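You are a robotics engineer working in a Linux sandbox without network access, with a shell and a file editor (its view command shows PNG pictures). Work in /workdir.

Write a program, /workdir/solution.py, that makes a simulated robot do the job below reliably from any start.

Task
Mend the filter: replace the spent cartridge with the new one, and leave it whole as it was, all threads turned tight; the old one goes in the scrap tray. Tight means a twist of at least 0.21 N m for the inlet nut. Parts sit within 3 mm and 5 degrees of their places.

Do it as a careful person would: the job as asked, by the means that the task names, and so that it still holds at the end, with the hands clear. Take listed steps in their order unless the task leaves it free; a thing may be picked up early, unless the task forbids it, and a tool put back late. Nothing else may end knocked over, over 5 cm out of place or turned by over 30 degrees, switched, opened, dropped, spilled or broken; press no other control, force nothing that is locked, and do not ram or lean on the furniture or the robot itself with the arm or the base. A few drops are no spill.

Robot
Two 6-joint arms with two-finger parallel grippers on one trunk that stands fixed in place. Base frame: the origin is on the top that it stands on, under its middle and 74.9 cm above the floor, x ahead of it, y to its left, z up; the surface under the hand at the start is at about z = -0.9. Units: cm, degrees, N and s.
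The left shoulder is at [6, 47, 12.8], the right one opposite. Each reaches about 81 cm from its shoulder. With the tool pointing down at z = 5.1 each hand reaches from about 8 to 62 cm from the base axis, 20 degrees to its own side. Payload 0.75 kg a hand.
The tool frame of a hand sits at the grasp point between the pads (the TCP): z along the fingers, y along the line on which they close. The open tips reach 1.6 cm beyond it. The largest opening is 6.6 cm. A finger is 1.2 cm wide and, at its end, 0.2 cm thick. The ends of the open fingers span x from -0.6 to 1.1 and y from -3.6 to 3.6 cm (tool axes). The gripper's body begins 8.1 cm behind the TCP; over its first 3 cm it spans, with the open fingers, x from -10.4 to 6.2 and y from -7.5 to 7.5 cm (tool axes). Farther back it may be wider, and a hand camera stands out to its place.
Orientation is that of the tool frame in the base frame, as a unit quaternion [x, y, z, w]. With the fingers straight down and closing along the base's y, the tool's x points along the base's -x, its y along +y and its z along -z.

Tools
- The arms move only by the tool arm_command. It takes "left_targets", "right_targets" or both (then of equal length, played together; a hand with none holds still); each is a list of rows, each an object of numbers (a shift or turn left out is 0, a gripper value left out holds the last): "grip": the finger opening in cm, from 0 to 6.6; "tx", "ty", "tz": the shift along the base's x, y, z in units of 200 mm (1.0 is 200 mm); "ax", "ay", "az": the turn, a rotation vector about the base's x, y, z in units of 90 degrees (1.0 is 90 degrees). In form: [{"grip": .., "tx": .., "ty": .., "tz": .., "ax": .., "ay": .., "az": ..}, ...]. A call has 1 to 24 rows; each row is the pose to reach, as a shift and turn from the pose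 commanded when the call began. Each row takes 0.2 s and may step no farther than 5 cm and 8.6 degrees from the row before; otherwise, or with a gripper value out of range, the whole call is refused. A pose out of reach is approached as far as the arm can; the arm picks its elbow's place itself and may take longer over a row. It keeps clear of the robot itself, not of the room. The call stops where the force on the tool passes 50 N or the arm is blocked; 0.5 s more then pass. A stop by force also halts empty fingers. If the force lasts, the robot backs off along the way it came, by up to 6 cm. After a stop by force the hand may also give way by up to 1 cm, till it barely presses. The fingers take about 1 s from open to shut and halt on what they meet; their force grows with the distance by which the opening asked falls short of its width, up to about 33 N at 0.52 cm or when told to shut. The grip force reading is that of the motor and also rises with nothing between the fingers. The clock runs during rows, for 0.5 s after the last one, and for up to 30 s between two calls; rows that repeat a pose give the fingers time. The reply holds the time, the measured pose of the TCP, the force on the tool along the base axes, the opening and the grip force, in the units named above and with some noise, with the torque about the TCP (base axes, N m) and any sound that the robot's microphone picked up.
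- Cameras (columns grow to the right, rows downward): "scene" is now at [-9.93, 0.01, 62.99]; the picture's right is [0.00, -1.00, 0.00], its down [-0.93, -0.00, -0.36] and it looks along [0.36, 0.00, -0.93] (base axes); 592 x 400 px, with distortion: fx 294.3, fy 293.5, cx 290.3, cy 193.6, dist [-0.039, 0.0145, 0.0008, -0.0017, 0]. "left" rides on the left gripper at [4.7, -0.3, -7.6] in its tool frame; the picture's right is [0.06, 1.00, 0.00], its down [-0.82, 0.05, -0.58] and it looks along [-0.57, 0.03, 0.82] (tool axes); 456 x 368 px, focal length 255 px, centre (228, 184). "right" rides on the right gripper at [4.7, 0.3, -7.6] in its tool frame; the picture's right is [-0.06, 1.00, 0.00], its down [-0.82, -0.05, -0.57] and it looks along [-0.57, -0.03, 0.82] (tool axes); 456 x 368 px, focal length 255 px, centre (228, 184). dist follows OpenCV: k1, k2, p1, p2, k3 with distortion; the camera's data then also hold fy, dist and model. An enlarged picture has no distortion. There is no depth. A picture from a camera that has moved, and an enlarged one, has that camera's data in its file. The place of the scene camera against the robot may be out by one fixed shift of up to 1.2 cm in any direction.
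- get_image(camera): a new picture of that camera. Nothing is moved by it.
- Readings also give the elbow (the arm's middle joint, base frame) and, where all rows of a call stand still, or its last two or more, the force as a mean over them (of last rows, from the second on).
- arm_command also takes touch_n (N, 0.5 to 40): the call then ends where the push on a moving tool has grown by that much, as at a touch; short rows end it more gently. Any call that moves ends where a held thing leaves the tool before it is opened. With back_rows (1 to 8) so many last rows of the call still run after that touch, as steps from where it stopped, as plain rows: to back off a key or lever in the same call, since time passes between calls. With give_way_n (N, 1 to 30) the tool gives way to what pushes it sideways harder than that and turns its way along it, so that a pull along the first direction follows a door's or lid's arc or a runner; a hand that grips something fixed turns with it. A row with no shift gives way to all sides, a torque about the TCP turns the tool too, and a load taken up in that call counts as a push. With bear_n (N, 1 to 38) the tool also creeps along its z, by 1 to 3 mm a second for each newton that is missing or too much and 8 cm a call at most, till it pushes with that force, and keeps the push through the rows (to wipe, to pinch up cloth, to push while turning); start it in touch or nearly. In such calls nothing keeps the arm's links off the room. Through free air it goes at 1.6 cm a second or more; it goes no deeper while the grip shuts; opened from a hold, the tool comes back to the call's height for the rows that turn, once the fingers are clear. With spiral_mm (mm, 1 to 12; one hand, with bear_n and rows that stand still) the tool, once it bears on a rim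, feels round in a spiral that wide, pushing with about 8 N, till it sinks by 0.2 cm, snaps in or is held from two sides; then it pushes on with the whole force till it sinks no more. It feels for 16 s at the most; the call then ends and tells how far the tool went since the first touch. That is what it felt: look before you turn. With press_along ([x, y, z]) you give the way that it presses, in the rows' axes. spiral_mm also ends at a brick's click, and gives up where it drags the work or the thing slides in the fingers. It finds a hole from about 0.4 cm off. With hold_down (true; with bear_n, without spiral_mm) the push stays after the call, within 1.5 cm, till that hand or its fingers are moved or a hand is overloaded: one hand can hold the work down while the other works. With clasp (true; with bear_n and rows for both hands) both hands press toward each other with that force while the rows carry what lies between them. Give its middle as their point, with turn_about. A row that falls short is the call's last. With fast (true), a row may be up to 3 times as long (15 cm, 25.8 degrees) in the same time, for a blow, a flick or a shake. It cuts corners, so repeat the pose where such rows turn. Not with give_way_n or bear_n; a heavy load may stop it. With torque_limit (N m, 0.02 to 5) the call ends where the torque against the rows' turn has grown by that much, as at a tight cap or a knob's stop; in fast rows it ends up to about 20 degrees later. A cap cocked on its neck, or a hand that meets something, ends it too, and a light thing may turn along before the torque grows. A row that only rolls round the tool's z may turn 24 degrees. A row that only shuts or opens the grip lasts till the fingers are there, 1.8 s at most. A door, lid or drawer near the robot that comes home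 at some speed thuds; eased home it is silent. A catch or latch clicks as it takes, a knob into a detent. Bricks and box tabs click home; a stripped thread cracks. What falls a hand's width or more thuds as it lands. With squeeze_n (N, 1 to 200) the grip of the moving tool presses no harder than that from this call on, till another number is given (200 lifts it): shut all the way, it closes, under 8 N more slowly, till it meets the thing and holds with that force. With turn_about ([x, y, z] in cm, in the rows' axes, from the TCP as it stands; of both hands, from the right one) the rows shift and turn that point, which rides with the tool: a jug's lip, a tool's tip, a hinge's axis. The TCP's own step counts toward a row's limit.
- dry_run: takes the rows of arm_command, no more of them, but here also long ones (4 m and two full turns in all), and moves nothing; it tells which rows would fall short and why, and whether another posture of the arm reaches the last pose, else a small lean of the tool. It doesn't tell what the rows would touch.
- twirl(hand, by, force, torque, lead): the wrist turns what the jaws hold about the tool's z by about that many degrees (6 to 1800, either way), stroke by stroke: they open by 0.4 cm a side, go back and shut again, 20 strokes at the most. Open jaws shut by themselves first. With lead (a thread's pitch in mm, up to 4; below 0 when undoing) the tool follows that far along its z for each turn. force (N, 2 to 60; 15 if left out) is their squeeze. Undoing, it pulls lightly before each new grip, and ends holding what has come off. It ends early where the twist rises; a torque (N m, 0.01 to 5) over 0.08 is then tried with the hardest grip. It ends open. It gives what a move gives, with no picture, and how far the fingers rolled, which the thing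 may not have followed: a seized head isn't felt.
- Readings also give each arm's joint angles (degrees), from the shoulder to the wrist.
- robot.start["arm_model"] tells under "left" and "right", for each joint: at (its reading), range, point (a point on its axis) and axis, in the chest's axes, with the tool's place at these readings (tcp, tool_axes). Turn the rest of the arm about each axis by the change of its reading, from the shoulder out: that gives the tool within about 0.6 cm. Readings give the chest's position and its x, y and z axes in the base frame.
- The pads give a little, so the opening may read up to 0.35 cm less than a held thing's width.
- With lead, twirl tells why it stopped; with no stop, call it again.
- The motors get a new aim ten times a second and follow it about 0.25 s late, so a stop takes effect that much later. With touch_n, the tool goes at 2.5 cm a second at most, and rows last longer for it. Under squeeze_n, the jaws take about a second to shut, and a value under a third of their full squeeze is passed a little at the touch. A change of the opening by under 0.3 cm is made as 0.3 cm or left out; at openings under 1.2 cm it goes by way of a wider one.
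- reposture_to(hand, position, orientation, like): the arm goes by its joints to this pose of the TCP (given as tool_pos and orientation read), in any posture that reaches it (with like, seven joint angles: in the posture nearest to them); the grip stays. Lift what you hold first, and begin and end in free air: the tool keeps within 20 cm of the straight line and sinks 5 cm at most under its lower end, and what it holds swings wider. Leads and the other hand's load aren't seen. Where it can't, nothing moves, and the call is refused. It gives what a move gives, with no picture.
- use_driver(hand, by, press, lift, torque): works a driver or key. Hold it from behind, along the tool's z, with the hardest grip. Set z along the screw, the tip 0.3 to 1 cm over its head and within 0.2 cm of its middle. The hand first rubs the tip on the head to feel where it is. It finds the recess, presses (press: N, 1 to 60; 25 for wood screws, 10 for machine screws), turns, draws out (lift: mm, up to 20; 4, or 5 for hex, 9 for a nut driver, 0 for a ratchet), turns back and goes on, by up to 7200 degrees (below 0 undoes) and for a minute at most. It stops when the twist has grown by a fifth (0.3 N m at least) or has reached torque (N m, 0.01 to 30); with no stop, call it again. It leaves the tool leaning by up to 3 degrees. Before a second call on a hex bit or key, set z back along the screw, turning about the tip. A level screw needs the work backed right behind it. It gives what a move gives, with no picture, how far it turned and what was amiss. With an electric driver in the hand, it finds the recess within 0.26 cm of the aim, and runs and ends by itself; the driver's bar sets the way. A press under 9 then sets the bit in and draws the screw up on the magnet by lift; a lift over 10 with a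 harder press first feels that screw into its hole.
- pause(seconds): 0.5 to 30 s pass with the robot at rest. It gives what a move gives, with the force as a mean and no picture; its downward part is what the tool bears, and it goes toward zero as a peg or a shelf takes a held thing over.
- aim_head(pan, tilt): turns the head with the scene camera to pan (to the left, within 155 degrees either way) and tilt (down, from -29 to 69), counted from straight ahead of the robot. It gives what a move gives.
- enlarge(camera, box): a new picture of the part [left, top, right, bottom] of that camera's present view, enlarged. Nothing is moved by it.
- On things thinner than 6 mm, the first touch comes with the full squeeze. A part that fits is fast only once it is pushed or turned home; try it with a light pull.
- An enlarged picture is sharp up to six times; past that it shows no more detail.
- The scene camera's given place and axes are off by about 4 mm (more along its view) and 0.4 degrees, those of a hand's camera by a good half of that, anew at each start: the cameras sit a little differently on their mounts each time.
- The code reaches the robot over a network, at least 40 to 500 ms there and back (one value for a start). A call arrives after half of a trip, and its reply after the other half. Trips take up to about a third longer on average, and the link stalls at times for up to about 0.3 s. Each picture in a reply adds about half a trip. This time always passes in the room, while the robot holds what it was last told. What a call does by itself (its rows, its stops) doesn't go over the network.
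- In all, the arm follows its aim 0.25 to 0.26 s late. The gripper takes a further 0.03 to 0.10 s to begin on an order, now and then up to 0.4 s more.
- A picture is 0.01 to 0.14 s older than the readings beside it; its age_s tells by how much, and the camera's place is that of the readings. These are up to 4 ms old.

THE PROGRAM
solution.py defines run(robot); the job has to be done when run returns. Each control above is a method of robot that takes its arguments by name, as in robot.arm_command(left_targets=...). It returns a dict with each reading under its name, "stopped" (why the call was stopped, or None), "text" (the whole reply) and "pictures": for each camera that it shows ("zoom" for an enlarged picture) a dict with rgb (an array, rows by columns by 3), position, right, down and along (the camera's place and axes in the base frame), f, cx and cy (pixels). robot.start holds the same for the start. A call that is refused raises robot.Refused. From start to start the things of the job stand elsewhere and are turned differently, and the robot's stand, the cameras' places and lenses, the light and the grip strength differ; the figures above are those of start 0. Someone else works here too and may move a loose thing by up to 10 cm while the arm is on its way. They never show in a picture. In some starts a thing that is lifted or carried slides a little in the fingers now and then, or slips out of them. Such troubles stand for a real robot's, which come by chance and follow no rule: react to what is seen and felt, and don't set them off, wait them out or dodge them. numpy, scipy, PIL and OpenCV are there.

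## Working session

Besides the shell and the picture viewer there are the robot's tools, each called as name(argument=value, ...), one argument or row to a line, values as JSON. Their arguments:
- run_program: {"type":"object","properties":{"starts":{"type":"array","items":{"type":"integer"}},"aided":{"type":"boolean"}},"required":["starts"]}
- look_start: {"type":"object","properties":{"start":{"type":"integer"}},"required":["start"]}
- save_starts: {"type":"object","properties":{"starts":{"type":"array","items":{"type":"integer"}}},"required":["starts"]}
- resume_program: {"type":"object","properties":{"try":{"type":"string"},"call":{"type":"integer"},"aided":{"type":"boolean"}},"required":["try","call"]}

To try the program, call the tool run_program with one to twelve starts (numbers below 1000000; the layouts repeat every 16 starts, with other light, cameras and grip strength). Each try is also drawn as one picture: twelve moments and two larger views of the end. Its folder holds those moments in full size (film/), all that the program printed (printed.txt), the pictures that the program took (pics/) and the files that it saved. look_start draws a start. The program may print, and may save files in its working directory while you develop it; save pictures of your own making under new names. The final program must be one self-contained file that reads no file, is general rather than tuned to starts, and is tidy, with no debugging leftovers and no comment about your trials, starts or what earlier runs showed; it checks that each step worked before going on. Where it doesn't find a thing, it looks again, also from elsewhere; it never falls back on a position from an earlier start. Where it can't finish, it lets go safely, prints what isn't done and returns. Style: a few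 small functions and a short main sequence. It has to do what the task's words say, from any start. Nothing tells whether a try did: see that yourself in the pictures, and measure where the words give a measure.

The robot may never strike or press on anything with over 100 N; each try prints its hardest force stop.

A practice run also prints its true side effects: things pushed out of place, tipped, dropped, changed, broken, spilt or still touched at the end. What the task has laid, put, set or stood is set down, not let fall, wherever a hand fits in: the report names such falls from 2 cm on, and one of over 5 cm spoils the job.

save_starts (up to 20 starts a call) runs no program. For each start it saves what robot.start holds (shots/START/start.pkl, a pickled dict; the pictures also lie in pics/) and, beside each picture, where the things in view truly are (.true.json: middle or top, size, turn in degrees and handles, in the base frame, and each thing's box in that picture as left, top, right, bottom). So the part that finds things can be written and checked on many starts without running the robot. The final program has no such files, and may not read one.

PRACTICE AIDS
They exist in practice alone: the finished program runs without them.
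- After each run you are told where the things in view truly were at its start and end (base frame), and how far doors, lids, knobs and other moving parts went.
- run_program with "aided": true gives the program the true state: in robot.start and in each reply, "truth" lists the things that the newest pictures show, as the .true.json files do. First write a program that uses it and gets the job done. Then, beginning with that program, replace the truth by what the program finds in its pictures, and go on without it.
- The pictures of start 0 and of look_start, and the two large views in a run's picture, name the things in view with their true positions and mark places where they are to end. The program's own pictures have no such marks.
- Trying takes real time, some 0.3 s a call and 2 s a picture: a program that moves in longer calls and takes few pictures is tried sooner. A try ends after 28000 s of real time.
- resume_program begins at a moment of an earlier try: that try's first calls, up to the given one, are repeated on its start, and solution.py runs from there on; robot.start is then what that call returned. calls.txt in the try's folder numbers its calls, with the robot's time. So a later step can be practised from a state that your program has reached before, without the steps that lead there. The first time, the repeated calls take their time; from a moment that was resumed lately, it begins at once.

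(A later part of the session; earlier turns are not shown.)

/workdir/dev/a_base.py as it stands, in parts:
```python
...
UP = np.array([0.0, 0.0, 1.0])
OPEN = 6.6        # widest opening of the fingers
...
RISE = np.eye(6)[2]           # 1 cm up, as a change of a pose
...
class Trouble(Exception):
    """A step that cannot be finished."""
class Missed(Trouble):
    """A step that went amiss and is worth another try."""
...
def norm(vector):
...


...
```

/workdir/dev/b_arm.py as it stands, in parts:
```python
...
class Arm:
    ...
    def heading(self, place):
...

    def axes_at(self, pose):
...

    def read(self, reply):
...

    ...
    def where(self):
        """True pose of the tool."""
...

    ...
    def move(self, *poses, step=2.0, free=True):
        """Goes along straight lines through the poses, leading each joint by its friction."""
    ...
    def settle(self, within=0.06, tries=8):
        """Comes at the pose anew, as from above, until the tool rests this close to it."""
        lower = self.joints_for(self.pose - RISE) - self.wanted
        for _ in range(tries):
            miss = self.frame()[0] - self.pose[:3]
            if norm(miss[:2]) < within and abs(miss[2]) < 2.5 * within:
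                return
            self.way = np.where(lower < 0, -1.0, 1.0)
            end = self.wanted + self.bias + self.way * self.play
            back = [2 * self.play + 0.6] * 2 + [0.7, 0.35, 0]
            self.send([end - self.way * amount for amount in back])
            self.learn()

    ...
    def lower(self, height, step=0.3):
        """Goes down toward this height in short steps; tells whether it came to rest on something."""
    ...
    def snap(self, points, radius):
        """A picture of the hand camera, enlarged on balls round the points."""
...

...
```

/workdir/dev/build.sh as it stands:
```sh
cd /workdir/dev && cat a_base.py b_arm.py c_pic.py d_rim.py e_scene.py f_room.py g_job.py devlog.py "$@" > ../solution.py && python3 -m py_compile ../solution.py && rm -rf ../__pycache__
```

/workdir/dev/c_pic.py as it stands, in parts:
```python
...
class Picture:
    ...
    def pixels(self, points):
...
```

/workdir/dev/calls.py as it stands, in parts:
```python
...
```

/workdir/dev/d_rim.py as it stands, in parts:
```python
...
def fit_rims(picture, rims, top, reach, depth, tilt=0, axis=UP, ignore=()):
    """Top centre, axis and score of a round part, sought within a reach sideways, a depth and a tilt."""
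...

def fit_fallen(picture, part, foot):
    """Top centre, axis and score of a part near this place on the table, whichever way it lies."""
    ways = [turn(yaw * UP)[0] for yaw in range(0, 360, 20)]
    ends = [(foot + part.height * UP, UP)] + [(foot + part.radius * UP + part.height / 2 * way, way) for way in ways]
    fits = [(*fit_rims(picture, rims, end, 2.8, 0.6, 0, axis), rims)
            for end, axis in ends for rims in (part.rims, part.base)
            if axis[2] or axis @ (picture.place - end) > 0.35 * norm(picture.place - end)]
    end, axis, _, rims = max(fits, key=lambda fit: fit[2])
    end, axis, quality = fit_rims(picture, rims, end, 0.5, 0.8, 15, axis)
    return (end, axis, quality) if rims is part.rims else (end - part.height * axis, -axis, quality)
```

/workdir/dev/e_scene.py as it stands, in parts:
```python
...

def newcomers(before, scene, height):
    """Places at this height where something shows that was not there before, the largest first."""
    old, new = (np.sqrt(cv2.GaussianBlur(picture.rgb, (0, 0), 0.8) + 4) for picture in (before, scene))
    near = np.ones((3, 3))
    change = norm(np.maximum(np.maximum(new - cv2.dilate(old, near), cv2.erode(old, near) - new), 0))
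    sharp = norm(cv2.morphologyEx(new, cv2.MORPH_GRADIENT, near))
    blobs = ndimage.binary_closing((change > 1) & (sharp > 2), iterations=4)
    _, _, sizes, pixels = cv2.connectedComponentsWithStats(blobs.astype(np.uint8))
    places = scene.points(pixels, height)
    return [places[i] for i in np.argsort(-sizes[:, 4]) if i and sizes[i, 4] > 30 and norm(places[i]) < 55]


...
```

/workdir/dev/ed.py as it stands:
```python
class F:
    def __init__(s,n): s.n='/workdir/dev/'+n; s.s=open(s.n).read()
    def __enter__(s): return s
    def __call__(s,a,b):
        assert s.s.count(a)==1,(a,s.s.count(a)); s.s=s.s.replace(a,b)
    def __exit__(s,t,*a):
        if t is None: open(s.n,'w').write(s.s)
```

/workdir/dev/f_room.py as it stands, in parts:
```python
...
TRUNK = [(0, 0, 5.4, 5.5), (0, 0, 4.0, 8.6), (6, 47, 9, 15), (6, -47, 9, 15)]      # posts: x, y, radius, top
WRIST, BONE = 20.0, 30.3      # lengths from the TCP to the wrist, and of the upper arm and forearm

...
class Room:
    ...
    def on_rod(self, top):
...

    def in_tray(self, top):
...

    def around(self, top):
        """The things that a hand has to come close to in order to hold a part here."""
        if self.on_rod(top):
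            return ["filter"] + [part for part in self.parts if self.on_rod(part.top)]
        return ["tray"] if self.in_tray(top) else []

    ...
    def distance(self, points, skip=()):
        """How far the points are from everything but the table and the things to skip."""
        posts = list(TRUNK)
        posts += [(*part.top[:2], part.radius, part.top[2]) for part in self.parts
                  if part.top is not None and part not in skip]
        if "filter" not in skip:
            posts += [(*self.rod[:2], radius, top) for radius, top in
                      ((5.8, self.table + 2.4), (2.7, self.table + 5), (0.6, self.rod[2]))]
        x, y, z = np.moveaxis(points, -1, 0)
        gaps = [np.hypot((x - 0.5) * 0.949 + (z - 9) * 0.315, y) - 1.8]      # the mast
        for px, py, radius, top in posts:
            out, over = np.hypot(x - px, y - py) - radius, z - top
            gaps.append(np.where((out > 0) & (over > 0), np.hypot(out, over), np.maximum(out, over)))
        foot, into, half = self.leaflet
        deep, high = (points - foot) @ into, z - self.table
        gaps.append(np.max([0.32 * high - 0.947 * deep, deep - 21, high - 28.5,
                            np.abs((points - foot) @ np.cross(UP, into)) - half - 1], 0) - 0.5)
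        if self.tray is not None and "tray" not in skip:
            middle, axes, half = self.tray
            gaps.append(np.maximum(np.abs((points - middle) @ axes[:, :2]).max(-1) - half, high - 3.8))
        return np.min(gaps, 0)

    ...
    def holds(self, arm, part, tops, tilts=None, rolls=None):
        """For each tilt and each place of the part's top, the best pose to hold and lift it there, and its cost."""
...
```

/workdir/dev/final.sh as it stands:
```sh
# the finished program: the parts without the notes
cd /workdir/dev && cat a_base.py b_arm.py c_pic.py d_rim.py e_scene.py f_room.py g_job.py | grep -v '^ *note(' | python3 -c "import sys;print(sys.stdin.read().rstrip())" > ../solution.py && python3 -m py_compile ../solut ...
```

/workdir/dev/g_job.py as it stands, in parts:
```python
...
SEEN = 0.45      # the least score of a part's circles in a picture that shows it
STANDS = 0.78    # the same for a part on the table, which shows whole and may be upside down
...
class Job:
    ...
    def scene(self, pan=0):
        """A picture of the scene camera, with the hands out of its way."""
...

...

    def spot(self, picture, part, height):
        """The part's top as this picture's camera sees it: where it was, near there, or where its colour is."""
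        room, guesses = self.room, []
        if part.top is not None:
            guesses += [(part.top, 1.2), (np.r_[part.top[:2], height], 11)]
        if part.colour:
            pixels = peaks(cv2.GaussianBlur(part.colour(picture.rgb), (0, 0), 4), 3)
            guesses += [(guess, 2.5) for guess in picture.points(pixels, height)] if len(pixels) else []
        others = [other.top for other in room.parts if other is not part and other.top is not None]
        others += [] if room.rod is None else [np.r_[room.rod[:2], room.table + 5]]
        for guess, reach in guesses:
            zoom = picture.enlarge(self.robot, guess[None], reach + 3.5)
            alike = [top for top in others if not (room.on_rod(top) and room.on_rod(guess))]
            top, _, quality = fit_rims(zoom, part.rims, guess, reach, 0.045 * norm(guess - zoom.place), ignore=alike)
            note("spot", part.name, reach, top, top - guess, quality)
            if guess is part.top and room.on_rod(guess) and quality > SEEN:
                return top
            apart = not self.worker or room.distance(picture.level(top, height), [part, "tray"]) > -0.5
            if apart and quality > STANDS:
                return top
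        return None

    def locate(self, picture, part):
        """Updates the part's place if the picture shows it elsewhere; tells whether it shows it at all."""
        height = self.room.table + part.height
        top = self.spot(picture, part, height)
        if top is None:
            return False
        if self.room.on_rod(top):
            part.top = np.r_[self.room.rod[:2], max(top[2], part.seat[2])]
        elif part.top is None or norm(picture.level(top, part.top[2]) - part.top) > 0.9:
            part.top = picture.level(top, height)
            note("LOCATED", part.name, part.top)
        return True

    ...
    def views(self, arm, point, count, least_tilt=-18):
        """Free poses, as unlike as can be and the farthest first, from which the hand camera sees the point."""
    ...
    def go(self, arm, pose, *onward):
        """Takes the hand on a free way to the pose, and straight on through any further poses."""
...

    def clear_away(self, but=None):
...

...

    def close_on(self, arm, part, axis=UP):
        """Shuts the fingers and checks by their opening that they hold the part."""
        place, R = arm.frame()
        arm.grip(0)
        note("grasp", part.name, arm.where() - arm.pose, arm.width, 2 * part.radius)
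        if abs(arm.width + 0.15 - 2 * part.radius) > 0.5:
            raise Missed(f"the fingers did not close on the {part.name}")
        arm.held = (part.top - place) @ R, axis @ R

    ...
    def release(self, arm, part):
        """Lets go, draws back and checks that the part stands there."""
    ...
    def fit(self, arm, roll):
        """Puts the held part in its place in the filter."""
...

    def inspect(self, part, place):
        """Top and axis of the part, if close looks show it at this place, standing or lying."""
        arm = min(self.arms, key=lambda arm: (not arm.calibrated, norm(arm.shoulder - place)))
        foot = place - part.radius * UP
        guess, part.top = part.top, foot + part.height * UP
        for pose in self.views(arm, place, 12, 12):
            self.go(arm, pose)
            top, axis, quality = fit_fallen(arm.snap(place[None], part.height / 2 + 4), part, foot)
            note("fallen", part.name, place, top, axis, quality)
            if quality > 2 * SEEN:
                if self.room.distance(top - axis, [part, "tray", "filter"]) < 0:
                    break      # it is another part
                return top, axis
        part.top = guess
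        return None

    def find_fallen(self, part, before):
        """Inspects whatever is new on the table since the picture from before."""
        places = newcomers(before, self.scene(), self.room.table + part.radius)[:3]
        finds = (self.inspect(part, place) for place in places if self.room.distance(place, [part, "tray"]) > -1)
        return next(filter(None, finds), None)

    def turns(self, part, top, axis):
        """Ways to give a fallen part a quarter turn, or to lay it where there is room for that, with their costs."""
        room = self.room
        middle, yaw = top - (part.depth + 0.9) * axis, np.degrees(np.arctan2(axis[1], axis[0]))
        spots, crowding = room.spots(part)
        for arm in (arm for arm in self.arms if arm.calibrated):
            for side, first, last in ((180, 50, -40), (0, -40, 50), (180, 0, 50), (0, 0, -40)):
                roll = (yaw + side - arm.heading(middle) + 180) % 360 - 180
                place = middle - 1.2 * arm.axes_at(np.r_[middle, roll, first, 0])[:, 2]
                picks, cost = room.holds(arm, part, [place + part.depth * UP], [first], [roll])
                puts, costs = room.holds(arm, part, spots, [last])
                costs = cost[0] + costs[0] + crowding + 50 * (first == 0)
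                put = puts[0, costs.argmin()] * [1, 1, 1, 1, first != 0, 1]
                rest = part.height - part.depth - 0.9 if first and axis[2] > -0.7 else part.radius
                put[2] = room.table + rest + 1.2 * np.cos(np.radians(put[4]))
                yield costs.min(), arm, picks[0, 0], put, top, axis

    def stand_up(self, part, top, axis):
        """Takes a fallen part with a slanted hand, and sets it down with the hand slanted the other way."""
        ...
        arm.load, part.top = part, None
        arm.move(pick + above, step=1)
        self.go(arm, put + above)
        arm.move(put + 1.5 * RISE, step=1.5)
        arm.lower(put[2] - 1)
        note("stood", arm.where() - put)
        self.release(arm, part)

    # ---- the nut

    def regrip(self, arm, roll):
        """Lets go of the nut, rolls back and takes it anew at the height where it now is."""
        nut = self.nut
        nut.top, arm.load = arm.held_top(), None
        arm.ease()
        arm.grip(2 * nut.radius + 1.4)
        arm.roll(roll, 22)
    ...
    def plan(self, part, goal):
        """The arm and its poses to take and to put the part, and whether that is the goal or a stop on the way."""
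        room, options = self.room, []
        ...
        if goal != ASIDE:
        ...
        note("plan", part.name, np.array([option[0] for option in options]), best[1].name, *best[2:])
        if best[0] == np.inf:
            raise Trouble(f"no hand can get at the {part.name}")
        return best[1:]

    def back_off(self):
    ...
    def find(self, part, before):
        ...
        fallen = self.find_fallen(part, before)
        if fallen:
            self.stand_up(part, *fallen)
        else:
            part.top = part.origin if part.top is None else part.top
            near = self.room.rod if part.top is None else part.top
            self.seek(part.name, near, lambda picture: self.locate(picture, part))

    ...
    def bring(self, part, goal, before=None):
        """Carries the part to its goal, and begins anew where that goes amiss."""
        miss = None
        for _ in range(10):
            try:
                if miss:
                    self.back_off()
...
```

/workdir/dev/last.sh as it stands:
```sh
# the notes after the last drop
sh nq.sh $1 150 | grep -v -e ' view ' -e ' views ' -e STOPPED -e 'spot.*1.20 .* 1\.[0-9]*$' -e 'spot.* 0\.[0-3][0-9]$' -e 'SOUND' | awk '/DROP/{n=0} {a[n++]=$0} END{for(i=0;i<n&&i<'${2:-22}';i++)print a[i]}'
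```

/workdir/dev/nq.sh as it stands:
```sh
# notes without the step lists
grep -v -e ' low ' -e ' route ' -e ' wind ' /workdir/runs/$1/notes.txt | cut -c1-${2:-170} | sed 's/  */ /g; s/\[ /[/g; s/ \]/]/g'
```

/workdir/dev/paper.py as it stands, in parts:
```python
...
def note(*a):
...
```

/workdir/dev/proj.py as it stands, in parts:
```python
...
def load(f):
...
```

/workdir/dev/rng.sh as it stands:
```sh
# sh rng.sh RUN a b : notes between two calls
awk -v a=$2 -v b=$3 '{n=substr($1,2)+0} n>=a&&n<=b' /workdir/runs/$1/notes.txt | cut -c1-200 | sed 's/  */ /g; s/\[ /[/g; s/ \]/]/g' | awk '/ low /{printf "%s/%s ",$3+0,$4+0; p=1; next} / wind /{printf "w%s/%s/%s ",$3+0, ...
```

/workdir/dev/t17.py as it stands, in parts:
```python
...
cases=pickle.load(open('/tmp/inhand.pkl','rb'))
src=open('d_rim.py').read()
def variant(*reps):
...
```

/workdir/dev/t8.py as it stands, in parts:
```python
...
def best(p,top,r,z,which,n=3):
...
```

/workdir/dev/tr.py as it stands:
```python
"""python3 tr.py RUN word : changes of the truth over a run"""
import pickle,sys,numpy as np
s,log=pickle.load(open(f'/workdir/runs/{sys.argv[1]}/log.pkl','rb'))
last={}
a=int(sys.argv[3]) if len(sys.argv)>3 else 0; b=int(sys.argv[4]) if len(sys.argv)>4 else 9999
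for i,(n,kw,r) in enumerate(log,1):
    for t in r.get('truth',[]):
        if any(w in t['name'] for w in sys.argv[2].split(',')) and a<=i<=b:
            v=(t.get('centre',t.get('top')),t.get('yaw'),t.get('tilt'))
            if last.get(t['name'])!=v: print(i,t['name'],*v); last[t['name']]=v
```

```bash
cd /workdir/dev; python3 - <<'E'
import pickle
s,log=pickle.load(open('../runs/061_start267/log.pkl','rb'))
print(s['arm_model']['left']['range'])
for n in (202,203): print(log[n-1][2]['text'][:330].replace('\n',' | '), log[n-1][2]['left_joint angles'])
s,log=pickle.load(open('../runs/061_start266/log.pkl','rb'))
E
sh rng.sh 061_start266 488 499; python3 calls.py 061_start266 489 498 left; python3 tr.py 061_start266 nut 480 500
```

```text
[[-175.0, 175.0], [-104.0, 70.0], [0.0, 0.0], [2.0, 178.0], [-175.0, 175.0], [-105.0, 126.0], [-175.0, 175.0]]
time: 374.8 | left_tool_pos: [22.11, 45.86, 11.0] | left_orientation: [0.678, 0.605, -0.317, 0.272] | left_force: [-4.4, -4.4, -0.1] | left_torque: [0.22, -0.05, 0.05] | left_grip_width: 6.61 | left_gripper_force: 0.0 | left_joint angles: [-37.5, -11.4, 0.0, 141.6, 32.4, 89.4, -146.2] | left_elbow: [5.9, 46.89, 43.37] | right_tool_pos: [26.89, -4 [-37.5, -11.4, 0.0, 141.6, 32.4, 89.4, -146.2]
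time: 376.1 | left_tool_pos: [21.99, 45.91, 8.26] | left_orientation: [0.682, 0.604, -0.308, 0.272] | left_force: [1.1, 0.4, 3.7] | left_torque: [-0.13, 0.14, -0.1] | left_grip_width: 6.61 | left_gripper_force: 0.1 | left_joint angles: [-37.6, -7.5, 0.0, 144.3, 32.4, 83.0, -150.6] | left_elbow: [7.6, 48.2, 43.29] | left hand out of reach, approac [-37.6, -7.5, 0.0, 144.3, 32.4, 83.0, -150.6]
[488] fallen inlet nut [17.97 18.28 0.87] [19.39 19.5 0.71] [0.91 0.41 -0.] 1.05
[488] plan turn inlet nut [67.99 68.32 inf inf] left [19. 19.32 1.48 -89.12 50. 0.] [8. 22. 1.35 0. -40. 0.]
[498] STOPPED stopped in row 5 (left hand): the force on the tool passed its limit at 54 N (the readings are from after the stop); the commanded pose is now the measured one
[498] MISSED the left hand did not get there (stopped in row 5 (left hand): the force on the tool passed its limit at 54 N (the readings are from after the stop); the commanded pose is now the measure
489 arm_com 24 tz=-3.82 az=-113.74 [18.64 19.55  7.49] [-6.3  3.5 -0.2] 0.17 6.59  
490 arm_com 6 tz=-0.71 az=-19.92 [19.26 19.4   6.78] [-5.9  4.4  2.2] 0.18 6.59  
491 arm_com 6 tz=-5.65 az=1.17 [19.32 19.2   1.56] [1.1 0.3 8.5] -0.11 6.55  
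492 arm_com 5 tz=-0.05 az=0.26 [20.02 19.21  1.81] [ 9.3  5.4 14. ] 0.04 6.52  
493 arm_com 5 tz=-0.21 az=-0.29 [19.97 19.2   1.76] [ 8.8  9.3 18.6] 0.35 6.5  
494 arm_com 5 tz=-0.17 az=-0.23 [19.97 19.17  1.75] [14.9 14.  26.3] 0.27 6.44  
495 arm_com 5 tz=-0.17 az=-0.33 [19.96 19.16  1.74] [21.3 13.6 30.3] 0.43 6.44  
496 arm_com 5 tz=-0.16 az=-0.50 [19.96 19.15  1.76] [20.3 16.6 31.6] 0.52 6.44  
497 arm_com 5 tz=-0.17 az=-0.40 [19.98 19.15  1.74] [22.2 18.6 33. ] 0.53 6.43  
498 arm_com 5 tz=-0.15 az=-0.20 [19.95 19.21  1.78] [-3.1  3.   3. ] 0.18 6.55  stopped in row 5 (left hand): the force on the tool passed i
480 inlet nut [18.6, 19.1, 0.8] -65.0 90
```

```bash
cd /workdir/dev; python3 - <<'E'
import glob,pickle,numpy as np
v=[]
for d in glob.glob('../runs/060_*')+glob.glob('../runs/055_*')+glob.glob('../runs/058_*'):
    s,log=pickle.load(open(d+'/log.pkl','rb'))
    for n,kw,r in log:
        if n=='arm_command':
            k=[x for x in kw if 'targets' in x][0]; rows=kw[k]
            if len(rows)==5 and rows[0]==rows[1]: v.append(r[k.split('_')[0]+'_force'][2])
print(len(v),np.percentile(v,[0,1,50,90,99,99.9,100]))
E
PYTHONPATH=. python3 - <<'E'
from ed import F
src=open('g_job.py').read()
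a=src.index('    def turns('); b=src.index('    # ---- the nut')
new='''    def turns(self, arm, part, top, axis):
        """Ways to give a fallen part a quarter turn, or to lay it where there is room for that, with their costs."""
        room, lies = self.room, axis[2] > -0.7
        middle, yaw = top - (part.depth + 0.9) * axis, np.degrees(np.arctan2(axis[1], axis[0]))
        spots, crowding = room.spots(part)
        later = room.holds(arm, part, spots, [50], [0])[1][0] + 20
        sides = range(0, 360, 90 if lies and part.height < OPEN - 2 else 180)
        for side, first, last in [(180, 50, -40), (0, -40, 50)] + [(s, t, t) for s in sides for t in (-20, 0, 30)]:
            roll = (yaw + side - arm.heading(middle) + 180) % 360 - 180
            picks, cost = room.holds(arm, part, [middle + (part.depth + 0.8) * UP], [first], [roll] if lies else None)
            puts, costs = room.holds(arm, part, spots, [last], [max(side - 180, -150)] if first == last else None)
            costs = cost[0] + costs[0] + crowding + later * (first == last) + 40 * arm.caution * self.random.random()
            pick, put = picks[0, 0], puts[0, costs.argmin()]
            pick[:3] = middle - 1.2 * arm.axes_at(pick)[:, 2]
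            rest = part.height - part.depth - 0.9 if lies and first != last else part.radius
            put[2] = room.table + rest + 1.2 * np.cos(np.radians(last))
            yield costs.min(), arm, pick, put, top, axis, part.height if side % 180 else 2 * part.radius

    def stand_up(self, part, top, axis):
        """Takes a fallen part with a slanted hand, and sets it down with the hand slanted the other way."""
        if axis[2] > 0.7 or part is self.spent and self.room.in_tray(top):
            part.top = top
            return
        ends = [(top, axis), (top - part.height * axis, -axis)][:2 if part in (self.new, self.spent) else 1]
        options = [way for arm in self.arms if arm.calibrated for end in ends for way in self.turns(arm, part, *end)]
        cost, arm, pick, put, top, axis, width = min(options, key=lambda option: option[0])
        note("plan turn", part.name, cost, np.isfinite([option[0] for option in options]).sum(), arm.name, pick, put, width)
        if cost == np.inf:
            raise Trouble(f"no hand can get at the fallen {part.name}")
        above = (part.height / 2 + 4) * RISE
        self.clear_away(but=arm)
        self.go(arm, pick + above)
        arm.move(pick, step=1.5)
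        arm.settle(0.15)
        part.top = top
        self.close_on(arm, part, axis, width)
        arm.load, part.top = part, None
        arm.move(pick + above, step=1)
        self.go(arm, put + above)
        arm.move(put + 1.5 * RISE, step=1.5)
        arm.lower(put[2] - 1)
        note("stood", arm.where() - put)
        self.release(arm, part)

'''
open('g_job.py','w').write(src[:a]+new+src[b:])
with F('g_job.py') as rep:
    rep("def close_on(self, arm, part, axis=UP):","def close_on(self, arm, part, axis=UP, width=None):")
    rep("abs(arm.width + 0.15 - 2 * part.radius) > 0.5","abs(arm.width + 0.15 - (width or 2 * part.radius)) > 0.5")
    rep('''part.height / 2 + 4), part, foot)''','''part.height / 2 + 4), part, foot, others)''')
    rep('''                if self.room.distance(top - axis, [part, "tray", "filter"]) < 0:
                    break      # it is another part
''','')
    rep('''        foot = place - part.radius * UP
        guess''','''        foot, others = place - part.radius * UP, self.room.others(part)
        guess''')
    rep('''        others = [other.top for other in room.parts if other is not part and other.top is not None]
        others += [] if room.rod is None else [np.r_[room.rod[:2], room.table + 5]]
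''','')
    rep("for top in others if not","for top in room.others(part) if not")
    rep("def spot(self, picture, part, height):","def spot(self, picture, part, height, least=STANDS):")
    rep("room.on_rod(guess) and quality > SEEN:","room.on_rod(guess) and quality > least:")
    rep("def locate(self, picture, part):","def locate(self, picture, part, least=STANDS):")
    rep("top = self.spot(picture, part, height)\n","top = self.spot(picture, part, height, least)\n")
    rep("lambda picture: self.locate(picture, part))","lambda picture: self.locate(picture, part, SEEN))")
    rep('''        miss = None
        for _ in range(10):''','''        miss = None
        for arm in self.arms:
            arm.caution /= 2
        for _ in range(10):''')
with F('f_room.py') as rep:
    rep('''    def around(self, top):''','''    def others(self, part):
        """The round tops that could be mistaken for the part's."""
        tops = [other.top for other in self.parts if other is not part and other.top is not None]
        return tops + ([] if self.rod is None else [np.r_[self.rod[:2], self.table + 5]])

    def around(self, top):''')
with F('d_rim.py') as rep:
    rep("def fit_fallen(picture, part, foot):","def fit_fallen(picture, part, foot, ignore):")
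    rep("2.8, 0.6, 0, axis), rims)","2.8, 0.6, 0, axis, ignore), rims)")
    rep("0.5, 0.8, 15, axis)","0.5, 0.8, 15, axis, ignore)")
with F('b_arm.py') as rep:
    rep("until the tool rests this close to it.","until the tool rests this close to it or on something.")
    rep("if norm(miss[:2]) < within and abs(miss[2]) < 2.5 * within:","if norm(miss[:2]) < within and abs(miss[2]) < 2.5 * within or self.push > 20:")
E
awk 'length>120 && !/note\(/' [a-g]_*.py; grep -h "spot.* 1.20 " ../runs/0[3-6]*/notes.txt | grep -e spent -e new -e pile | sed 's/\[ */[/g' | awk '{z=$(NF-4)+0} z>6{print $3, $NF}' | sort | head -20 | tr '\n' ' '
```

```text
2186 [-0.7    0.885  3.8    4.6    5.2    5.6    5.7  ]
pile 0.71 pile 0.72 pile 0.72 pile 0.90 pile 1.00 spent 0.19 spent 0.23 spent 0.23 spent 0.24 spent 0.27 spent 0.27 spent 0.32 spent 0.38 spent 0.44 spent 0.50 spent 0.52 spent 0.65 
```

```bash
cd /workdir/dev; sed -i 's/or self.push > 20:/or self.push > 13:/' b_arm.py; sh build.sh x_drop.py
```

```text
(no output)
```

run_program(
  starts=[260,265,266,267,268,272,273,274,275,276,277,278],
  aided=true,
)

```text
start 260: the program ran to its end; ended at 1203 s after 754 calls; force stops 0; side effects: none; picture: runs/062_start260/film.png
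truly, at the start (base frame, cm): new cartridge middle [8.3, -9.4, 1.8], turned 59.0 degrees; filter housing middle [10.7, 9.0, 8.7], turned -96.0 degrees; inlet nut middle [10.7, 9.0, 14.9], turned -139.0 degrees; scrap top [4.3, -25.5, 0.4], turned -96.0 degrees; leaflet middle [35.3, -0.8, 13.3], turned -84.0 degrees; scrap tray middle [4.3, -25.5, 1.8], turned -96.0 degrees
truly, at the end (base frame, cm): outlet screen middle [10.7, 9.0, 4.5], turned -97.0 degrees; new cartridge middle [10.7, 9.1, 6.8], turned 56.0 degrees; mineral bead cup middle [10.7, 9.1, 9.6], turned -95.0 degrees; sediment pad middle [10.7, 9.1, 11.2], turned -93.0 degrees; inlet screen middle [10.7, 9.1, 12.3], turned -92.0 degrees; filter housing middle [-13.1, -14.4, 2.5], turned 12.0 degrees; inlet nut middle [-4.1, 15.5, 1.2], turned -21.0 degrees; spent cartridge middle [4.3, -24.9, 2.2], turned -131.0 degrees; scrap top [4.3, -25.4, 0.4], turned -96.0 degrees; leaflet middle [37.6, -4.9, 13.3], turned -89.0 degrees; scrap tray middle [4.3, -25.4, 1.8], turned -96.0 degrees
drop housing; drop housing; solution.py:1095: RuntimeWarning: invalid value encountered in multiply
  costs = cost[0] + costs[0] + crowding + later * (first == last) + 40 * arm.caution * self.random.random()
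drop housing; Stopped, as the left hand cannot reach [ 3.8 -0.7  9.9]. Not done: housing fitted to the filter; inlet nut fitted to the filter.
While letting go, the left hand cannot reach [ 4.5  0.4 16.7].
While letting go, the left hand did not get there (out of reach).

start 265: the program ran to its end; ended at 588 s after 370 calls; force stops 0; side effects: sf spent was dropped, not set down; picture: runs/062_start265/film.png
truly, at the start (base frame, cm): new cartridge middle [5.6, -9.0, 0.9], turned -131.0 degrees; filter housing middle [8.6, 4.4, 7.5], turned -93.0 degrees; inlet nut middle [8.6, 4.4, 13.3], turned 14.0 degrees; scrap top [1.7, -23.3, -0.5], turned -102.0 degrees; leaflet middle [24.5, -1.5, 11.6], turned -100.0 degrees; scrap tray middle [1.7, -23.3, 0.7], turned -102.0 degrees
truly, at the end (base frame, cm): outlet screen middle [8.6, 4.5, 3.5], turned -91.0 degrees; new cartridge middle [5.5, -9.3, 0.9], turned -130.0 degrees; mineral bead cup middle [10.1, 26.6, 0.1], turned -47.0 degrees; sediment pad middle [10.1, 26.6, 1.6], turned -41.0 degrees; inlet screen middle [10.1, 26.6, 2.6], turned -39.0 degrees; filter housing middle [-7.9, 14.1, 3.6], turned -125.0 degrees; inlet nut middle [2.3, 20.0, 0.3], turned -114.0 degrees; spent cartridge middle [6.9, -5.3, 0.9], turned -87.0 degrees; scrap top [1.7, -23.3, -0.5], turned -102.0 degrees
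drop housing; drop spent cartridge; Stopped, as no hand can get at the spent cartridge. Not done: spent cartridge put in the scrap tray; new cartridge fitted to the filter; pile of rings fitted to the filter; housing fitted to the filter; inlet nut fitted to the filter.

start 266: the program ran to its end; ended at 1093 s after 645 calls; force stops 0; side effects: none; picture: runs/062_start266/film.png
truly, at the start (base frame, cm): new cartridge middle [11.0, 4.1, 1.1], turned 127.0 degrees; filter housing middle [20.3, 10.6, 7.7], turned -96.0 degrees; inlet nut middle [20.3, 10.6, 13.4], turned 51.0 degrees; scrap top [7.6, -17.1, -0.2], turned 76.0 degrees; leaflet middle [39.9, -4.1, 12.5], turned -98.0 degrees; scrap tray middle [7.6, -17.1, 1.1], turned 76.0 degrees
truly, at the end (base frame, cm): filter housing middle [20.3, 10.6, 7.7], turned -96.0 degrees; inlet nut middle [23.9, 21.5, 0.8], turned -19.0 degrees; spent cartridge middle [8.5, -16.1, 1.5], turned -115.0 degrees; scrap top [7.6, -17.1, -0.2], turned 76.0 degrees
drop spent cartridge; drop inlet nut; drop inlet nut; solution.py:1095: RuntimeWarning: invalid value encountered in multiply
  costs = cost[0] + costs[0] + crowding + later * (first == last) + 40 * arm.caution * self.random.random()
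Stopped, as the inlet nut is nowhere to be seen. Not done: inlet nut fitted to the filter.

start 267: the program ran to its end; ended at 520 s after 263 calls; force stops 0; side effects: none; picture: runs/062_start267/film.png
truly, at the start (base frame, cm): new cartridge middle [15.0, -9.3, 1.2], turned 27.0 degrees; filter housing middle [11.9, 10.8, 7.9], turned -85.0 degrees; inlet nut middle [11.9, 10.8, 13.8], turned 128.0 degrees; scrap top [12.2, -24.3, -0.2], turned -85.0 degrees; leaflet middle [35.8, 9.7, 12.8], turned -75.0 degrees; scrap tray middle [12.2, -24.3, 1.1], turned -85.0 degrees
truly, at the end (base frame, cm): outlet screen middle [11.9, 10.8, 3.8], turned -85.0 degrees; new cartridge middle [15.0, -9.3, 1.2], turned 27.0 degrees; mineral bead cup middle [11.9, 10.8, 8.9], turned -85.0 degrees; sediment pad middle [11.9, 10.8, 10.4], turned -85.0 degrees; inlet screen middle [11.9, 10.8, 11.4], turned -85.0 degrees; filter housing middle [42.0, 64.2, 2.0], turned 49.0 degrees; inlet nut middle [0.2, 22.1, 0.6], turned -168.0 degrees; spent cartridge middle [11.9, 10.8, 6.1], turned -85.0 degrees; scrap top [12.2, -24.3, -0.2], turned -85.0 degrees; scrap tray middle [12.2, -24.3, 1.1], turned -85.0 degrees; leaflet middle [35.8, 9.7, 12.8], turned -75.0 degrees
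drop housing; drop housing; Stopped, as the housing is nowhere to be seen. Not done: housing set aside; pile of rings set aside; spent cartridge put in the scrap tray; new cartridge fitted to the filter; pile of rings fitted to the filter; housing fitted to the filter; inlet nut fitted to the filter.

start 268: the program ran to its end; ended at 839 s after 431 calls; force stops 0; side effects: sf spent was dropped, not set down; picture: runs/062_start268/film.png
truly, at the start (base frame, cm): new cartridge middle [-4.9, -14.2, 0.9], turned 50.0 degrees; filter housing middle [5.1, 9.0, 7.7], turned -93.0 degrees; inlet nut middle [5.1, 9.0, 13.5], turned -93.0 degrees; scrap top [0.4, -25.8, -0.5], turned -93.0 degrees; leaflet middle [24.5, 9.2, 12.8], turned -102.0 degrees; scrap tray middle [0.4, -25.8, 0.8], turned -93.0 degrees
truly, at the end (base frame, cm): outlet screen middle [5.2, 8.9, 3.6], turned -93.0 degrees; new cartridge middle [-4.9, -14.2, 0.9], turned 50.0 degrees; mineral bead cup middle [-1.7, 26.1, 0.0], turned -97.0 degrees; sediment pad middle [-1.7, 26.1, 1.6], turned -97.0 degrees; inlet screen middle [-1.7, 26.1, 2.6], turned -97.0 degrees; filter housing middle [-9.7, 15.8, 3.7], turned -133.0 degrees; inlet nut middle [8.3, 24.3, 0.3], turned 56.0 degrees; spent cartridge middle [10.1, 1.3, 1.2], turned -105.0 degrees; scrap top [0.4, -25.8, -0.5], turned -93.0 degrees; leaflet middle [24.5, 9.2, 12.8], turned -102.0 degrees
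drop spent cartridge; Stopped, as the spent cartridge is nowhere to be seen. Not done: spent cartridge put in the scrap tray; new cartridge fitted to the filter; pile of rings fitted to the filter; housing fitted to the filter; inlet nut fitted to the filter.

start 272: the program ran to its end; ended at 818 s after 504 calls; force stops 0; side effects: none; picture: runs/062_start272/film.png
truly, at the start (base frame, cm): new cartridge middle [9.6, -3.0, 0.9], turned 155.0 degrees; filter housing middle [9.9, 11.0, 7.5], turned -100.0 degrees; inlet nut middle [9.9, 11.0, 13.3], turned -94.0 degrees; scrap top [1.1, -23.0, -0.5], turned -100.0 degrees
truly, at the end (base frame, cm): outlet screen middle [9.9, 11.0, 3.5], turned -99.0 degrees; new cartridge middle [9.9, 11.0, 5.7], turned -128.0 degrees; mineral bead cup middle [10.0, 11.0, 8.4], turned -99.0 degrees; sediment pad middle [10.0, 11.0, 9.9], turned -99.0 degrees; inlet screen middle [10.0, 11.0, 10.9], turned -100.0 degrees; filter housing middle [20.0, 39.9, 1.7], turned -12.0 degrees; inlet nut middle [10.7, 26.1, 0.3], turned 146.0 degrees; spent cartridge middle [0.9, -23.1, 1.3], turned -127.0 degrees; scrap top [1.1, -23.0, -0.5], turned -100.0 degrees
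drop housing; solution.py:1095: RuntimeWarning: invalid value encountered in multiply
  costs = cost[0] + costs[0] + crowding + later * (first == last) + 40 * arm.caution * self.random.random()
Stopped, as the housing is nowhere to be seen. Not done: housing fitted to the filter; inlet nut fitted to the filter.

start 273: the program ran to its end; ended at 736 s after 417 calls; force stops 0; side effects: none; picture: runs/062_start273/film.png
truly, at the start (base frame, cm): new cartridge middle [8.6, -9.6, 1.2], turned -152.0 degrees; filter housing middle [17.4, 9.0, 7.8], turned -94.0 degrees; inlet nut middle [17.4, 9.0, 13.7], turned 126.0 degrees; scrap top [12.1, -25.8, -0.2], turned -94.0 degrees; leaflet middle [44.8, 6.5, 13.4], turned -114.0 degrees; scrap tray middle [12.1, -25.8, 1.1], turned -94.0 degrees
truly, at the end (base frame, cm): outlet screen middle [17.4, 8.9, 3.8], turned -94.0 degrees; new cartridge middle [17.4, 8.9, 6.0], turned -135.0 degrees; mineral bead cup middle [17.4, 8.9, 8.7], turned -92.0 degrees; sediment pad middle [17.4, 8.9, 10.2], turned -92.0 degrees; inlet screen middle [17.4, 9.0, 11.2], turned -94.0 degrees; filter housing middle [-5.1, -18.7, 3.9], turned 177.0 degrees; inlet nut middle [8.2, 22.1, 0.6], turned 21.0 degrees; spent cartridge middle [11.6, -26.1, 1.6], turned -52.0 degrees; scrap top [12.1, -25.8, -0.2], turned -94.0 degrees; scrap tray middle [12.1, -25.8, 1.1], turned -94.0 degrees
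drop housing; solution.py:1095: RuntimeWarning: invalid value encountered in multiply
  costs = cost[0] + costs[0] + crowding + later * (first == last) + 40 * arm.caution * self.random.random()
Stopped, as no hand can get at the housing. Not done: housing fitted to the filter; inlet nut fitted to the filter.

start 274: the program ran to its end; ended at 856 s after 512 calls; force stops 0; side effects: none; picture: runs/062_start274/film.png
truly, at the start (base frame, cm): new cartridge middle [9.3, -7.4, 1.3], turned -179.0 degrees; filter housing middle [12.4, 10.3, 8.2], turned -90.0 degrees; inlet nut middle [12.4, 10.3, 14.2], turned -90.0 degrees; scrap top [9.2, -24.6, -0.2], turned -90.0 degrees; leaflet middle [33.6, 14.0, 13.4], turned -75.0 degrees; scrap tray middle [9.2, -24.6, 1.2], turned -90.0 degrees
truly, at the end (base frame, cm): outlet screen middle [12.4, 10.3, 4.0], turned -90.0 degrees; new cartridge middle [12.4, 10.3, 6.3], turned 173.0 degrees; mineral bead cup middle [12.4, 10.3, 9.2], turned -91.0 degrees; sediment pad middle [12.4, 10.3, 10.8], turned -91.0 degrees; inlet screen middle [12.4, 10.3, 11.8], turned -91.0 degrees; filter housing middle [12.4, 10.3, 8.2], turned -90.0 degrees; inlet nut middle [4.6, 33.9, 0.7], turned 24.0 degrees; spent cartridge middle [9.6, -26.5, 1.7], turned -144.0 degrees; scrap top [9.2, -24.7, -0.2], turned -90.0 degrees; leaflet middle [33.6, 14.0, 13.4], turned -75.0 degrees; scrap tray middle [9.2, -24.7, 1.2], turned -90.0 degrees
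drop spent cartridge; Stopped, as no hand can get at the inlet nut. Not done: inlet nut fitted to the filter.

start 275: the program ran to its end; ended at 485 s after 262 calls; force stops 0; side effects: sf nut on the floor; picture: runs/062_start275/film.png
truly, at the start (base frame, cm): new cartridge middle [16.7, -8.2, 1.0], turned 142.0 degrees; filter housing middle [14.4, 8.7, 7.7], turned -99.0 degrees; inlet nut middle [14.4, 8.7, 13.5], turned 56.0 degrees; scrap top [5.8, -25.4, -0.5], turned -99.0 degrees; leaflet middle [44.2, 17.0, 11.6], turned -104.0 degrees; scrap tray middle [5.8, -25.4, 0.8], turned -99.0 degrees
truly, at the end (base frame, cm): new cartridge middle [16.7, -8.2, 1.0], turned 142.0 degrees; filter housing middle [14.4, 8.7, 7.7], turned -99.0 degrees; scrap top [5.8, -25.4, -0.5], turned -99.0 degrees; leaflet middle [44.2, 17.0, 11.6], turned -104.0 degrees; scrap tray middle [5.8, -25.4, 0.8], turned -99.0 degrees
drop inlet nut; Stopped, as the inlet nut is nowhere to be seen. Not done: inlet nut set aside; housing set aside; pile of rings set aside; spent cartridge put in the scrap tray; new cartridge fitted to the filter; pile of rings fitted to the filter; housing fitted to the filter; inlet nut fitted to the filter.

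start 276: the program ran to its end; ended at 545 s after 293 calls; force stops 0; side effects: sf spent was dropped, not set down; picture: runs/062_start276/film.png
truly, at the start (base frame, cm): new cartridge middle [8.3, -9.4, 1.8], turned 59.0 degrees; filter housing middle [10.7, 9.0, 8.7], turned -96.0 degrees; inlet nut middle [10.7, 9.0, 14.9], turned -139.0 degrees; scrap top [4.3, -25.5, 0.4], turned -96.0 degrees; leaflet middle [35.3, -0.8, 13.3], turned -84.0 degrees; scrap tray middle [4.3, -25.5, 1.8], turned -96.0 degrees
truly, at the end (base frame, cm): outlet screen middle [10.7, 9.0, 4.5], turned -96.0 degrees; new cartridge middle [8.3, -9.4, 1.8], turned 59.0 degrees; mineral bead cup middle [-0.5, 27.8, 0.9], turned -153.0 degrees; sediment pad middle [-0.5, 27.8, 2.5], turned -153.0 degrees; inlet screen middle [-0.5, 27.8, 3.5], turned -152.0 degrees; filter housing middle [11.6, 25.6, 4.6], turned -88.0 degrees; inlet nut middle [-2.6, 17.7, 1.2], turned -5.0 degrees; spent cartridge middle [21.6, -18.0, 2.1], turned -162.0 degrees; scrap top [4.3, -25.5, 0.4], turned -96.0 degrees; scrap tray middle [4.3, -25.5, 1.8], turned -96.0 degrees
drop spent cartridge; drop spent cartridge; solution.py:1095: RuntimeWarning: invalid value encountered in multiply
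  costs = cost[0] + costs[0] + crowding + later * (first == last) + 40 * arm.caution * self.random.random()
Stopped, as the left hand cannot reach [ 9.8 -0.6  6.4]. Not done: spent cartridge put in the scrap tray; new cartridge fitted to the filter; pile of rings fitted to the filter; housing fitted to the filter; inlet nut fitted to the filter.
While letting go, the left hand cannot reach [10.2  0.5  9.3].

start 277: the program ran to its end; ended at 936 s after 499 calls; force stops 0; side effects: none; picture: runs/062_start277/film.png
truly, at the start (base frame, cm): new cartridge middle [27.8, 7.3, 0.9], turned -83.0 degrees; filter housing middle [19.8, 11.9, 7.6], turned -93.0 degrees; inlet nut middle [19.8, 11.9, 13.7], turned 64.0 degrees; scrap top [15.2, -22.9, -0.6], turned -93.0 degrees; leaflet middle [43.9, -2.3, 11.5], turned -89.0 degrees; scrap tray middle [15.2, -22.9, 0.7], turned -93.0 degrees
truly, at the end (base frame, cm): new cartridge middle [19.8, 11.9, 5.8], turned -104.0 degrees; filter housing middle [19.8, 11.9, 7.6], turned -93.0 degrees; inlet nut middle [15.4, 16.3, 2.4], turned 11.0 degrees; spent cartridge middle [14.7, -23.0, 1.3], turned 22.0 degrees; scrap top [15.2, -22.9, -0.6], turned -93.0 degrees; scrap tray middle [15.2, -22.9, 0.7], turned -93.0 degrees
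drop spent cartridge; drop inlet nut; Stopped, as no hand can get at the inlet nut. Not done: inlet nut fitted to the filter.

start 278: the program ran to its end; ended at 980 s after 567 calls; force stops 0; side effects: none; picture: runs/062_start278/film.png
truly, at the start (base frame, cm): new cartridge middle [12.8, -8.5, 1.2], turned -123.0 degrees; filter housing middle [12.6, 12.6, 8.2], turned -100.0 degrees; inlet nut middle [12.6, 12.6, 14.5], turned -37.0 degrees; scrap top [3.7, -21.4, -0.3], turned -100.0 degrees; leaflet middle [39.3, 14.1, 12.4], turned -118.0 degrees
truly, at the end (base frame, cm): filter housing middle [12.5, 12.6, 8.2], turned -102.0 degrees; inlet nut middle [12.6, 12.6, 14.2], turned -43.0 degrees; spent cartridge middle [3.5, -21.0, 1.6], turned -133.0 degrees; scrap top [3.7, -21.4, -0.3], turned -100.0 degrees; leaflet middle [39.3, 14.1, 12.4], turned -118.0 degrees; scrap tray middle [3.7, -21.4, 1.0], turned -100.0 degrees
The filter is mended.
```

```bash
cd /workdir/dev; sh last.sh 062_start268 40 | grep fallen | cut -c1-110 | sed 's/fallen spent cartridge//' | head -14; sh last.sh 062_start266 60 | grep -e fallen -e turn -e MISS| cut -c1-130 | sed 's/fallen inlet nut//' | head -12
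```

```text
[352]  [8.28 4.14 1.18] [7.45 7.05 0.82] [-0.9 0.43 -0.02] 0.34
[354]  [8.28 4.14 1.18] [7.72 1.3 1.07] [-0.95 0.3 0.02] 0.67
[357]  [8.28 4.14 1.18] [12.08 1.42 1.53] [0.97 -0.03 0.22] 0.33
[360]  [8.28 4.14 1.18] [10.82 4.14 0.37] [-0.42 0.91 0.01] 0.27
[362]  [8.28 4.14 1.18] [7.57 3.61 3.15] [0.11 0.21 0.97] 0.40
[364]  [8.28 4.14 1.18] [9.91 2.63 1.51] [0.57 0.76 0.31] 0.35
[366]  [8.28 4.14 1.18] [9.95 2.09 1.04] [0.51 0.85 0.1] 0.32
[368]  [8.28 4.14 1.18] [9.9 6.85 0.79] [0.98 0.18 0.07] 0.36
[370]  [8.28 4.14 1.18] [6.67 4.37 3.17] [-0.03 -0.04 1.] 0.28
[372]  [8.28 4.14 1.18] [9.97 1.25 2.62] [0.03 0.04 1.] 0.32
[374]  [8.28 4.14 1.18] [9.84 5.95 0.46] [0.97 0.24 0.] 0.37
[377]  [8.28 4.14 1.18] [7.67 1.39 1.17] [-0.95 0.29 0.05] 0.73
[474] MISSED the left hand did not get there (the held thing left)
[495]  [23.41 20.6 0.93] [25.89 20.2 -0.29] [0.94 -0.34 -0.04] 0.67
[497]  [23.41 20.6 0.93] [24.27 21.04 0.09] [-0.98 -0.04 -0.17] 0.53
[499]  [23.41 20.6 0.93] [24.72 19.32 0.28] [0.95 -0.32 -0.06] 0.67
[501]  [23.41 20.6 0.93] [22.08 18.79 -0.66] [0.05 0.15 -0.99] 0.60
[503]  [23.41 20.6 0.93] [24.45 23.25 1.75] [0.53 0.85 -0.06] 0.47
[505]  [23.41 20.6 0.93] [21.81 21.13 -0.27] [0.96 -0.26 -0.08] 0.57
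[508]  [23.41 20.6 0.93] [24.3 18.44 1.48] [0.57 -0.82 -0.06] 1.21
[508] plan turn inlet nut nan 6 left [24.05 18.8 2.33 -177.66 50. 0.] [-4. -16. 1.41 -120. -40. 0.] 2.98
[511] MISSED the left hand did not get there (out of reach)
[534]  [23.42 20.61 0.93] [25.82 20.45 0.05] [0.94 -0.35 -0.03] 0.69
[536]  [23.42 20.61 0.93] [23.3 22.66 1.15] [0.47 0.88 0.05] 0.56
```

```bash
cd /workdir/dev; PYTHONPATH=. python3 - <<'E'
from ed import F
src=open('g_job.py').read()
a=src.index('    def inspect('); b=src.index('        cost, arm, pick, put, top, axis, width = min(')
new='''    def inspect(self, part, place):
        """Top and axis of the part, standing or lying, if one clear look or two like ones show it near here."""
        room, fits = self.room, []
        arm = min(self.arms, key=lambda arm: (not arm.calibrated, norm(arm.shoulder - place)))
        foot, step = np.r_[place[:2], room.table], BLOCK * (norm((place - room.rod)[:2]) < 8)
        guess, part.top = part.top, foot + (step + part.height) * UP
        for pose in self.views(arm, place, 12, 12):
            self.go(arm, pose)
            picture = arm.snap(place[None], part.height / 2 + 4)
            top, axis, quality = fit_fallen(picture, part, foot, step, room.others(part))
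            note("fallen", part.name, place, top, axis, quality)
            if quality > SEEN:
                if quality > 2 * SEEN or any(norm(top - fit[0]) < 0.4 and axis @ fit[1] > 0.97 for fit in fits):
                    return top, axis
                fits.append((top, axis))
        part.top = guess
        return None

    def find_fallen(self, part, before):
        """Inspects whatever is new on the table since the picture from before."""
        places = newcomers(before, self.scene(), self.room.table + part.radius, self.room.rod)[:3]
        finds = (self.inspect(part, place) for place in places if self.room.distance(place, [part, "tray"]) > -1)
        return next(filter(None, finds), None)

    def turns(self, arm, part, top, axis):
        """Ways to give a fallen part a quarter turn, or to move a part to where there is room, with their costs."""
        room, lies, upright = self.room, abs(axis[2]) < 0.7, axis[2] > 0.7
        middle, yaw = top - (part.depth + 0.9) * axis, np.degrees(np.arctan2(axis[1], axis[0]))
        spots, crowding = room.spots(part)
        later = np.minimum(room.holds(self.worker, part, spots, [0 if upright else 50], [0])[1][0], 60)
        ways = [(side, tilt, tilt) for side in range(0, 360, 90 if part.height < OPEN - 2 else 180)
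                for tilt in (-25, 0, 25, 45) if lies or side == 180]
        for side, first, last in ways if upright else ways + [(180, 50, -40), (0, -40, 50)]:
            roll = (yaw + side - arm.heading(middle) + 180) % 360 - 180
            picks, cost = room.holds(arm, part, [middle + (part.depth + 0.8) * UP], [first], [roll] if lies else None)
            puts, costs = room.holds(arm, part, spots, [last], [max(side - 180, -150)] if first == last else None)
            costs = cost[0] + costs[0] + crowding + (later + 20 if first == last else later / 4)
            pick, put = picks[0, 0], puts[0, costs.argmin()]
            pick[:3] = middle - 1.2 * arm.axes_at(pick)[:, 2]
            rest = part.height - part.depth - 0.9 if upright or lies and first != last else part.radius
            put[2] = room.table + rest + 1.2 * np.cos(np.radians(last))
            cost = costs.min() + 40 * arm.caution * self.random.random()      # after a stop, other ways get a chance
            yield cost, arm, pick, put, top, axis, part.height if side % 180 else 2 * part.radius

    def rescue(self, part, top, axis):
        """Takes a fallen or hemmed-in part with a slanted hand, and sets it down, if need be at another slant."""
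        ends = [(top, axis)]
        if part in (self.new, self.spent) and axis[2] < 0.7:      # a cartridge is alike at both ends
            ends.append((top - part.height * axis, -axis))
        options = [way for arm in self.arms if arm.calibrated for end in ends for way in self.turns(arm, part, *end)]
'''
open('g_job.py','w').write(src[:a]+new+src[b:])
with F('g_job.py') as rep:
    rep("no hand can get at the fallen {part.name}","no hand can get at the {part.name}")
    rep('''        if fallen:
            self.stand_up(part, *fallen)
''','''        if fallen and (fallen[1][2] > 0.7 or part is self.spent and self.room.in_tray(fallen[0])):
            part.top = fallen[0]
        elif fallen:
            self.rescue(part, *fallen)
''')
    rep('''        if best[0] == np.inf:
            raise Trouble(f"no hand can get at the {part.name}")
        return best[1:]
''','''        if best[0] < np.inf:
            return best[1:]
        if room.on_rod(part.top):
            raise Trouble(f"no hand can get at the {part.name}")
        self.rescue(part, *self.inspect(part, part.top - part.height / 2 * UP) or (part.top, UP))
        raise Missed(f"the {part.name} was hemmed in")
''')
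with F('d_rim.py') as rep:
    rep("def fit_fallen(picture, part, foot, ignore):","def fit_fallen(picture, part, foot, step, ignore):")
    rep("near this place on the table, whichever way it lies.","near this place on the table or up to a step over it, however it lies.")
    rep("fit_rims(picture, rims, end, 2.8, 0.6, 0, axis, ignore)","fit_rims(picture, rims, end + step / 2 * UP, 2.8, 0.6 + step / 2, 0, axis, ignore)")
with F('f_room.py') as rep:
    rep("self.table + 2.4)","self.table + BLOCK)")
    rep("WRIST, BONE =","BLOCK = 2.4                   # height of the block that the filter stands on\nWRIST, BONE =")
with F('e_scene.py') as rep:
    rep("def newcomers(before, scene, height):","def newcomers(before, scene, height, rod):")
    rep("where something shows that was not there before,","where something shows beside the rod that was not there before,")
    rep('''    blobs = ndimage.binary_closing((change > 1) & (sharp > 2), iterations=4)
''','''    ends = scene.pixels(np.array([rod + UP, rod - 9 * UP])).astype(int).tolist()
    cv2.line(change, *ends, 0, int(5.5 * scene.focal[0] / norm(rod - scene.place)))
    blobs = ndimage.binary_closing((change > 1) & (sharp > 2), iterations=4)
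''')
E
awk 'length>120 && !/note\(/' [a-g]_*.py; sh build.sh x_drop.py
```

```text
(no output)
```

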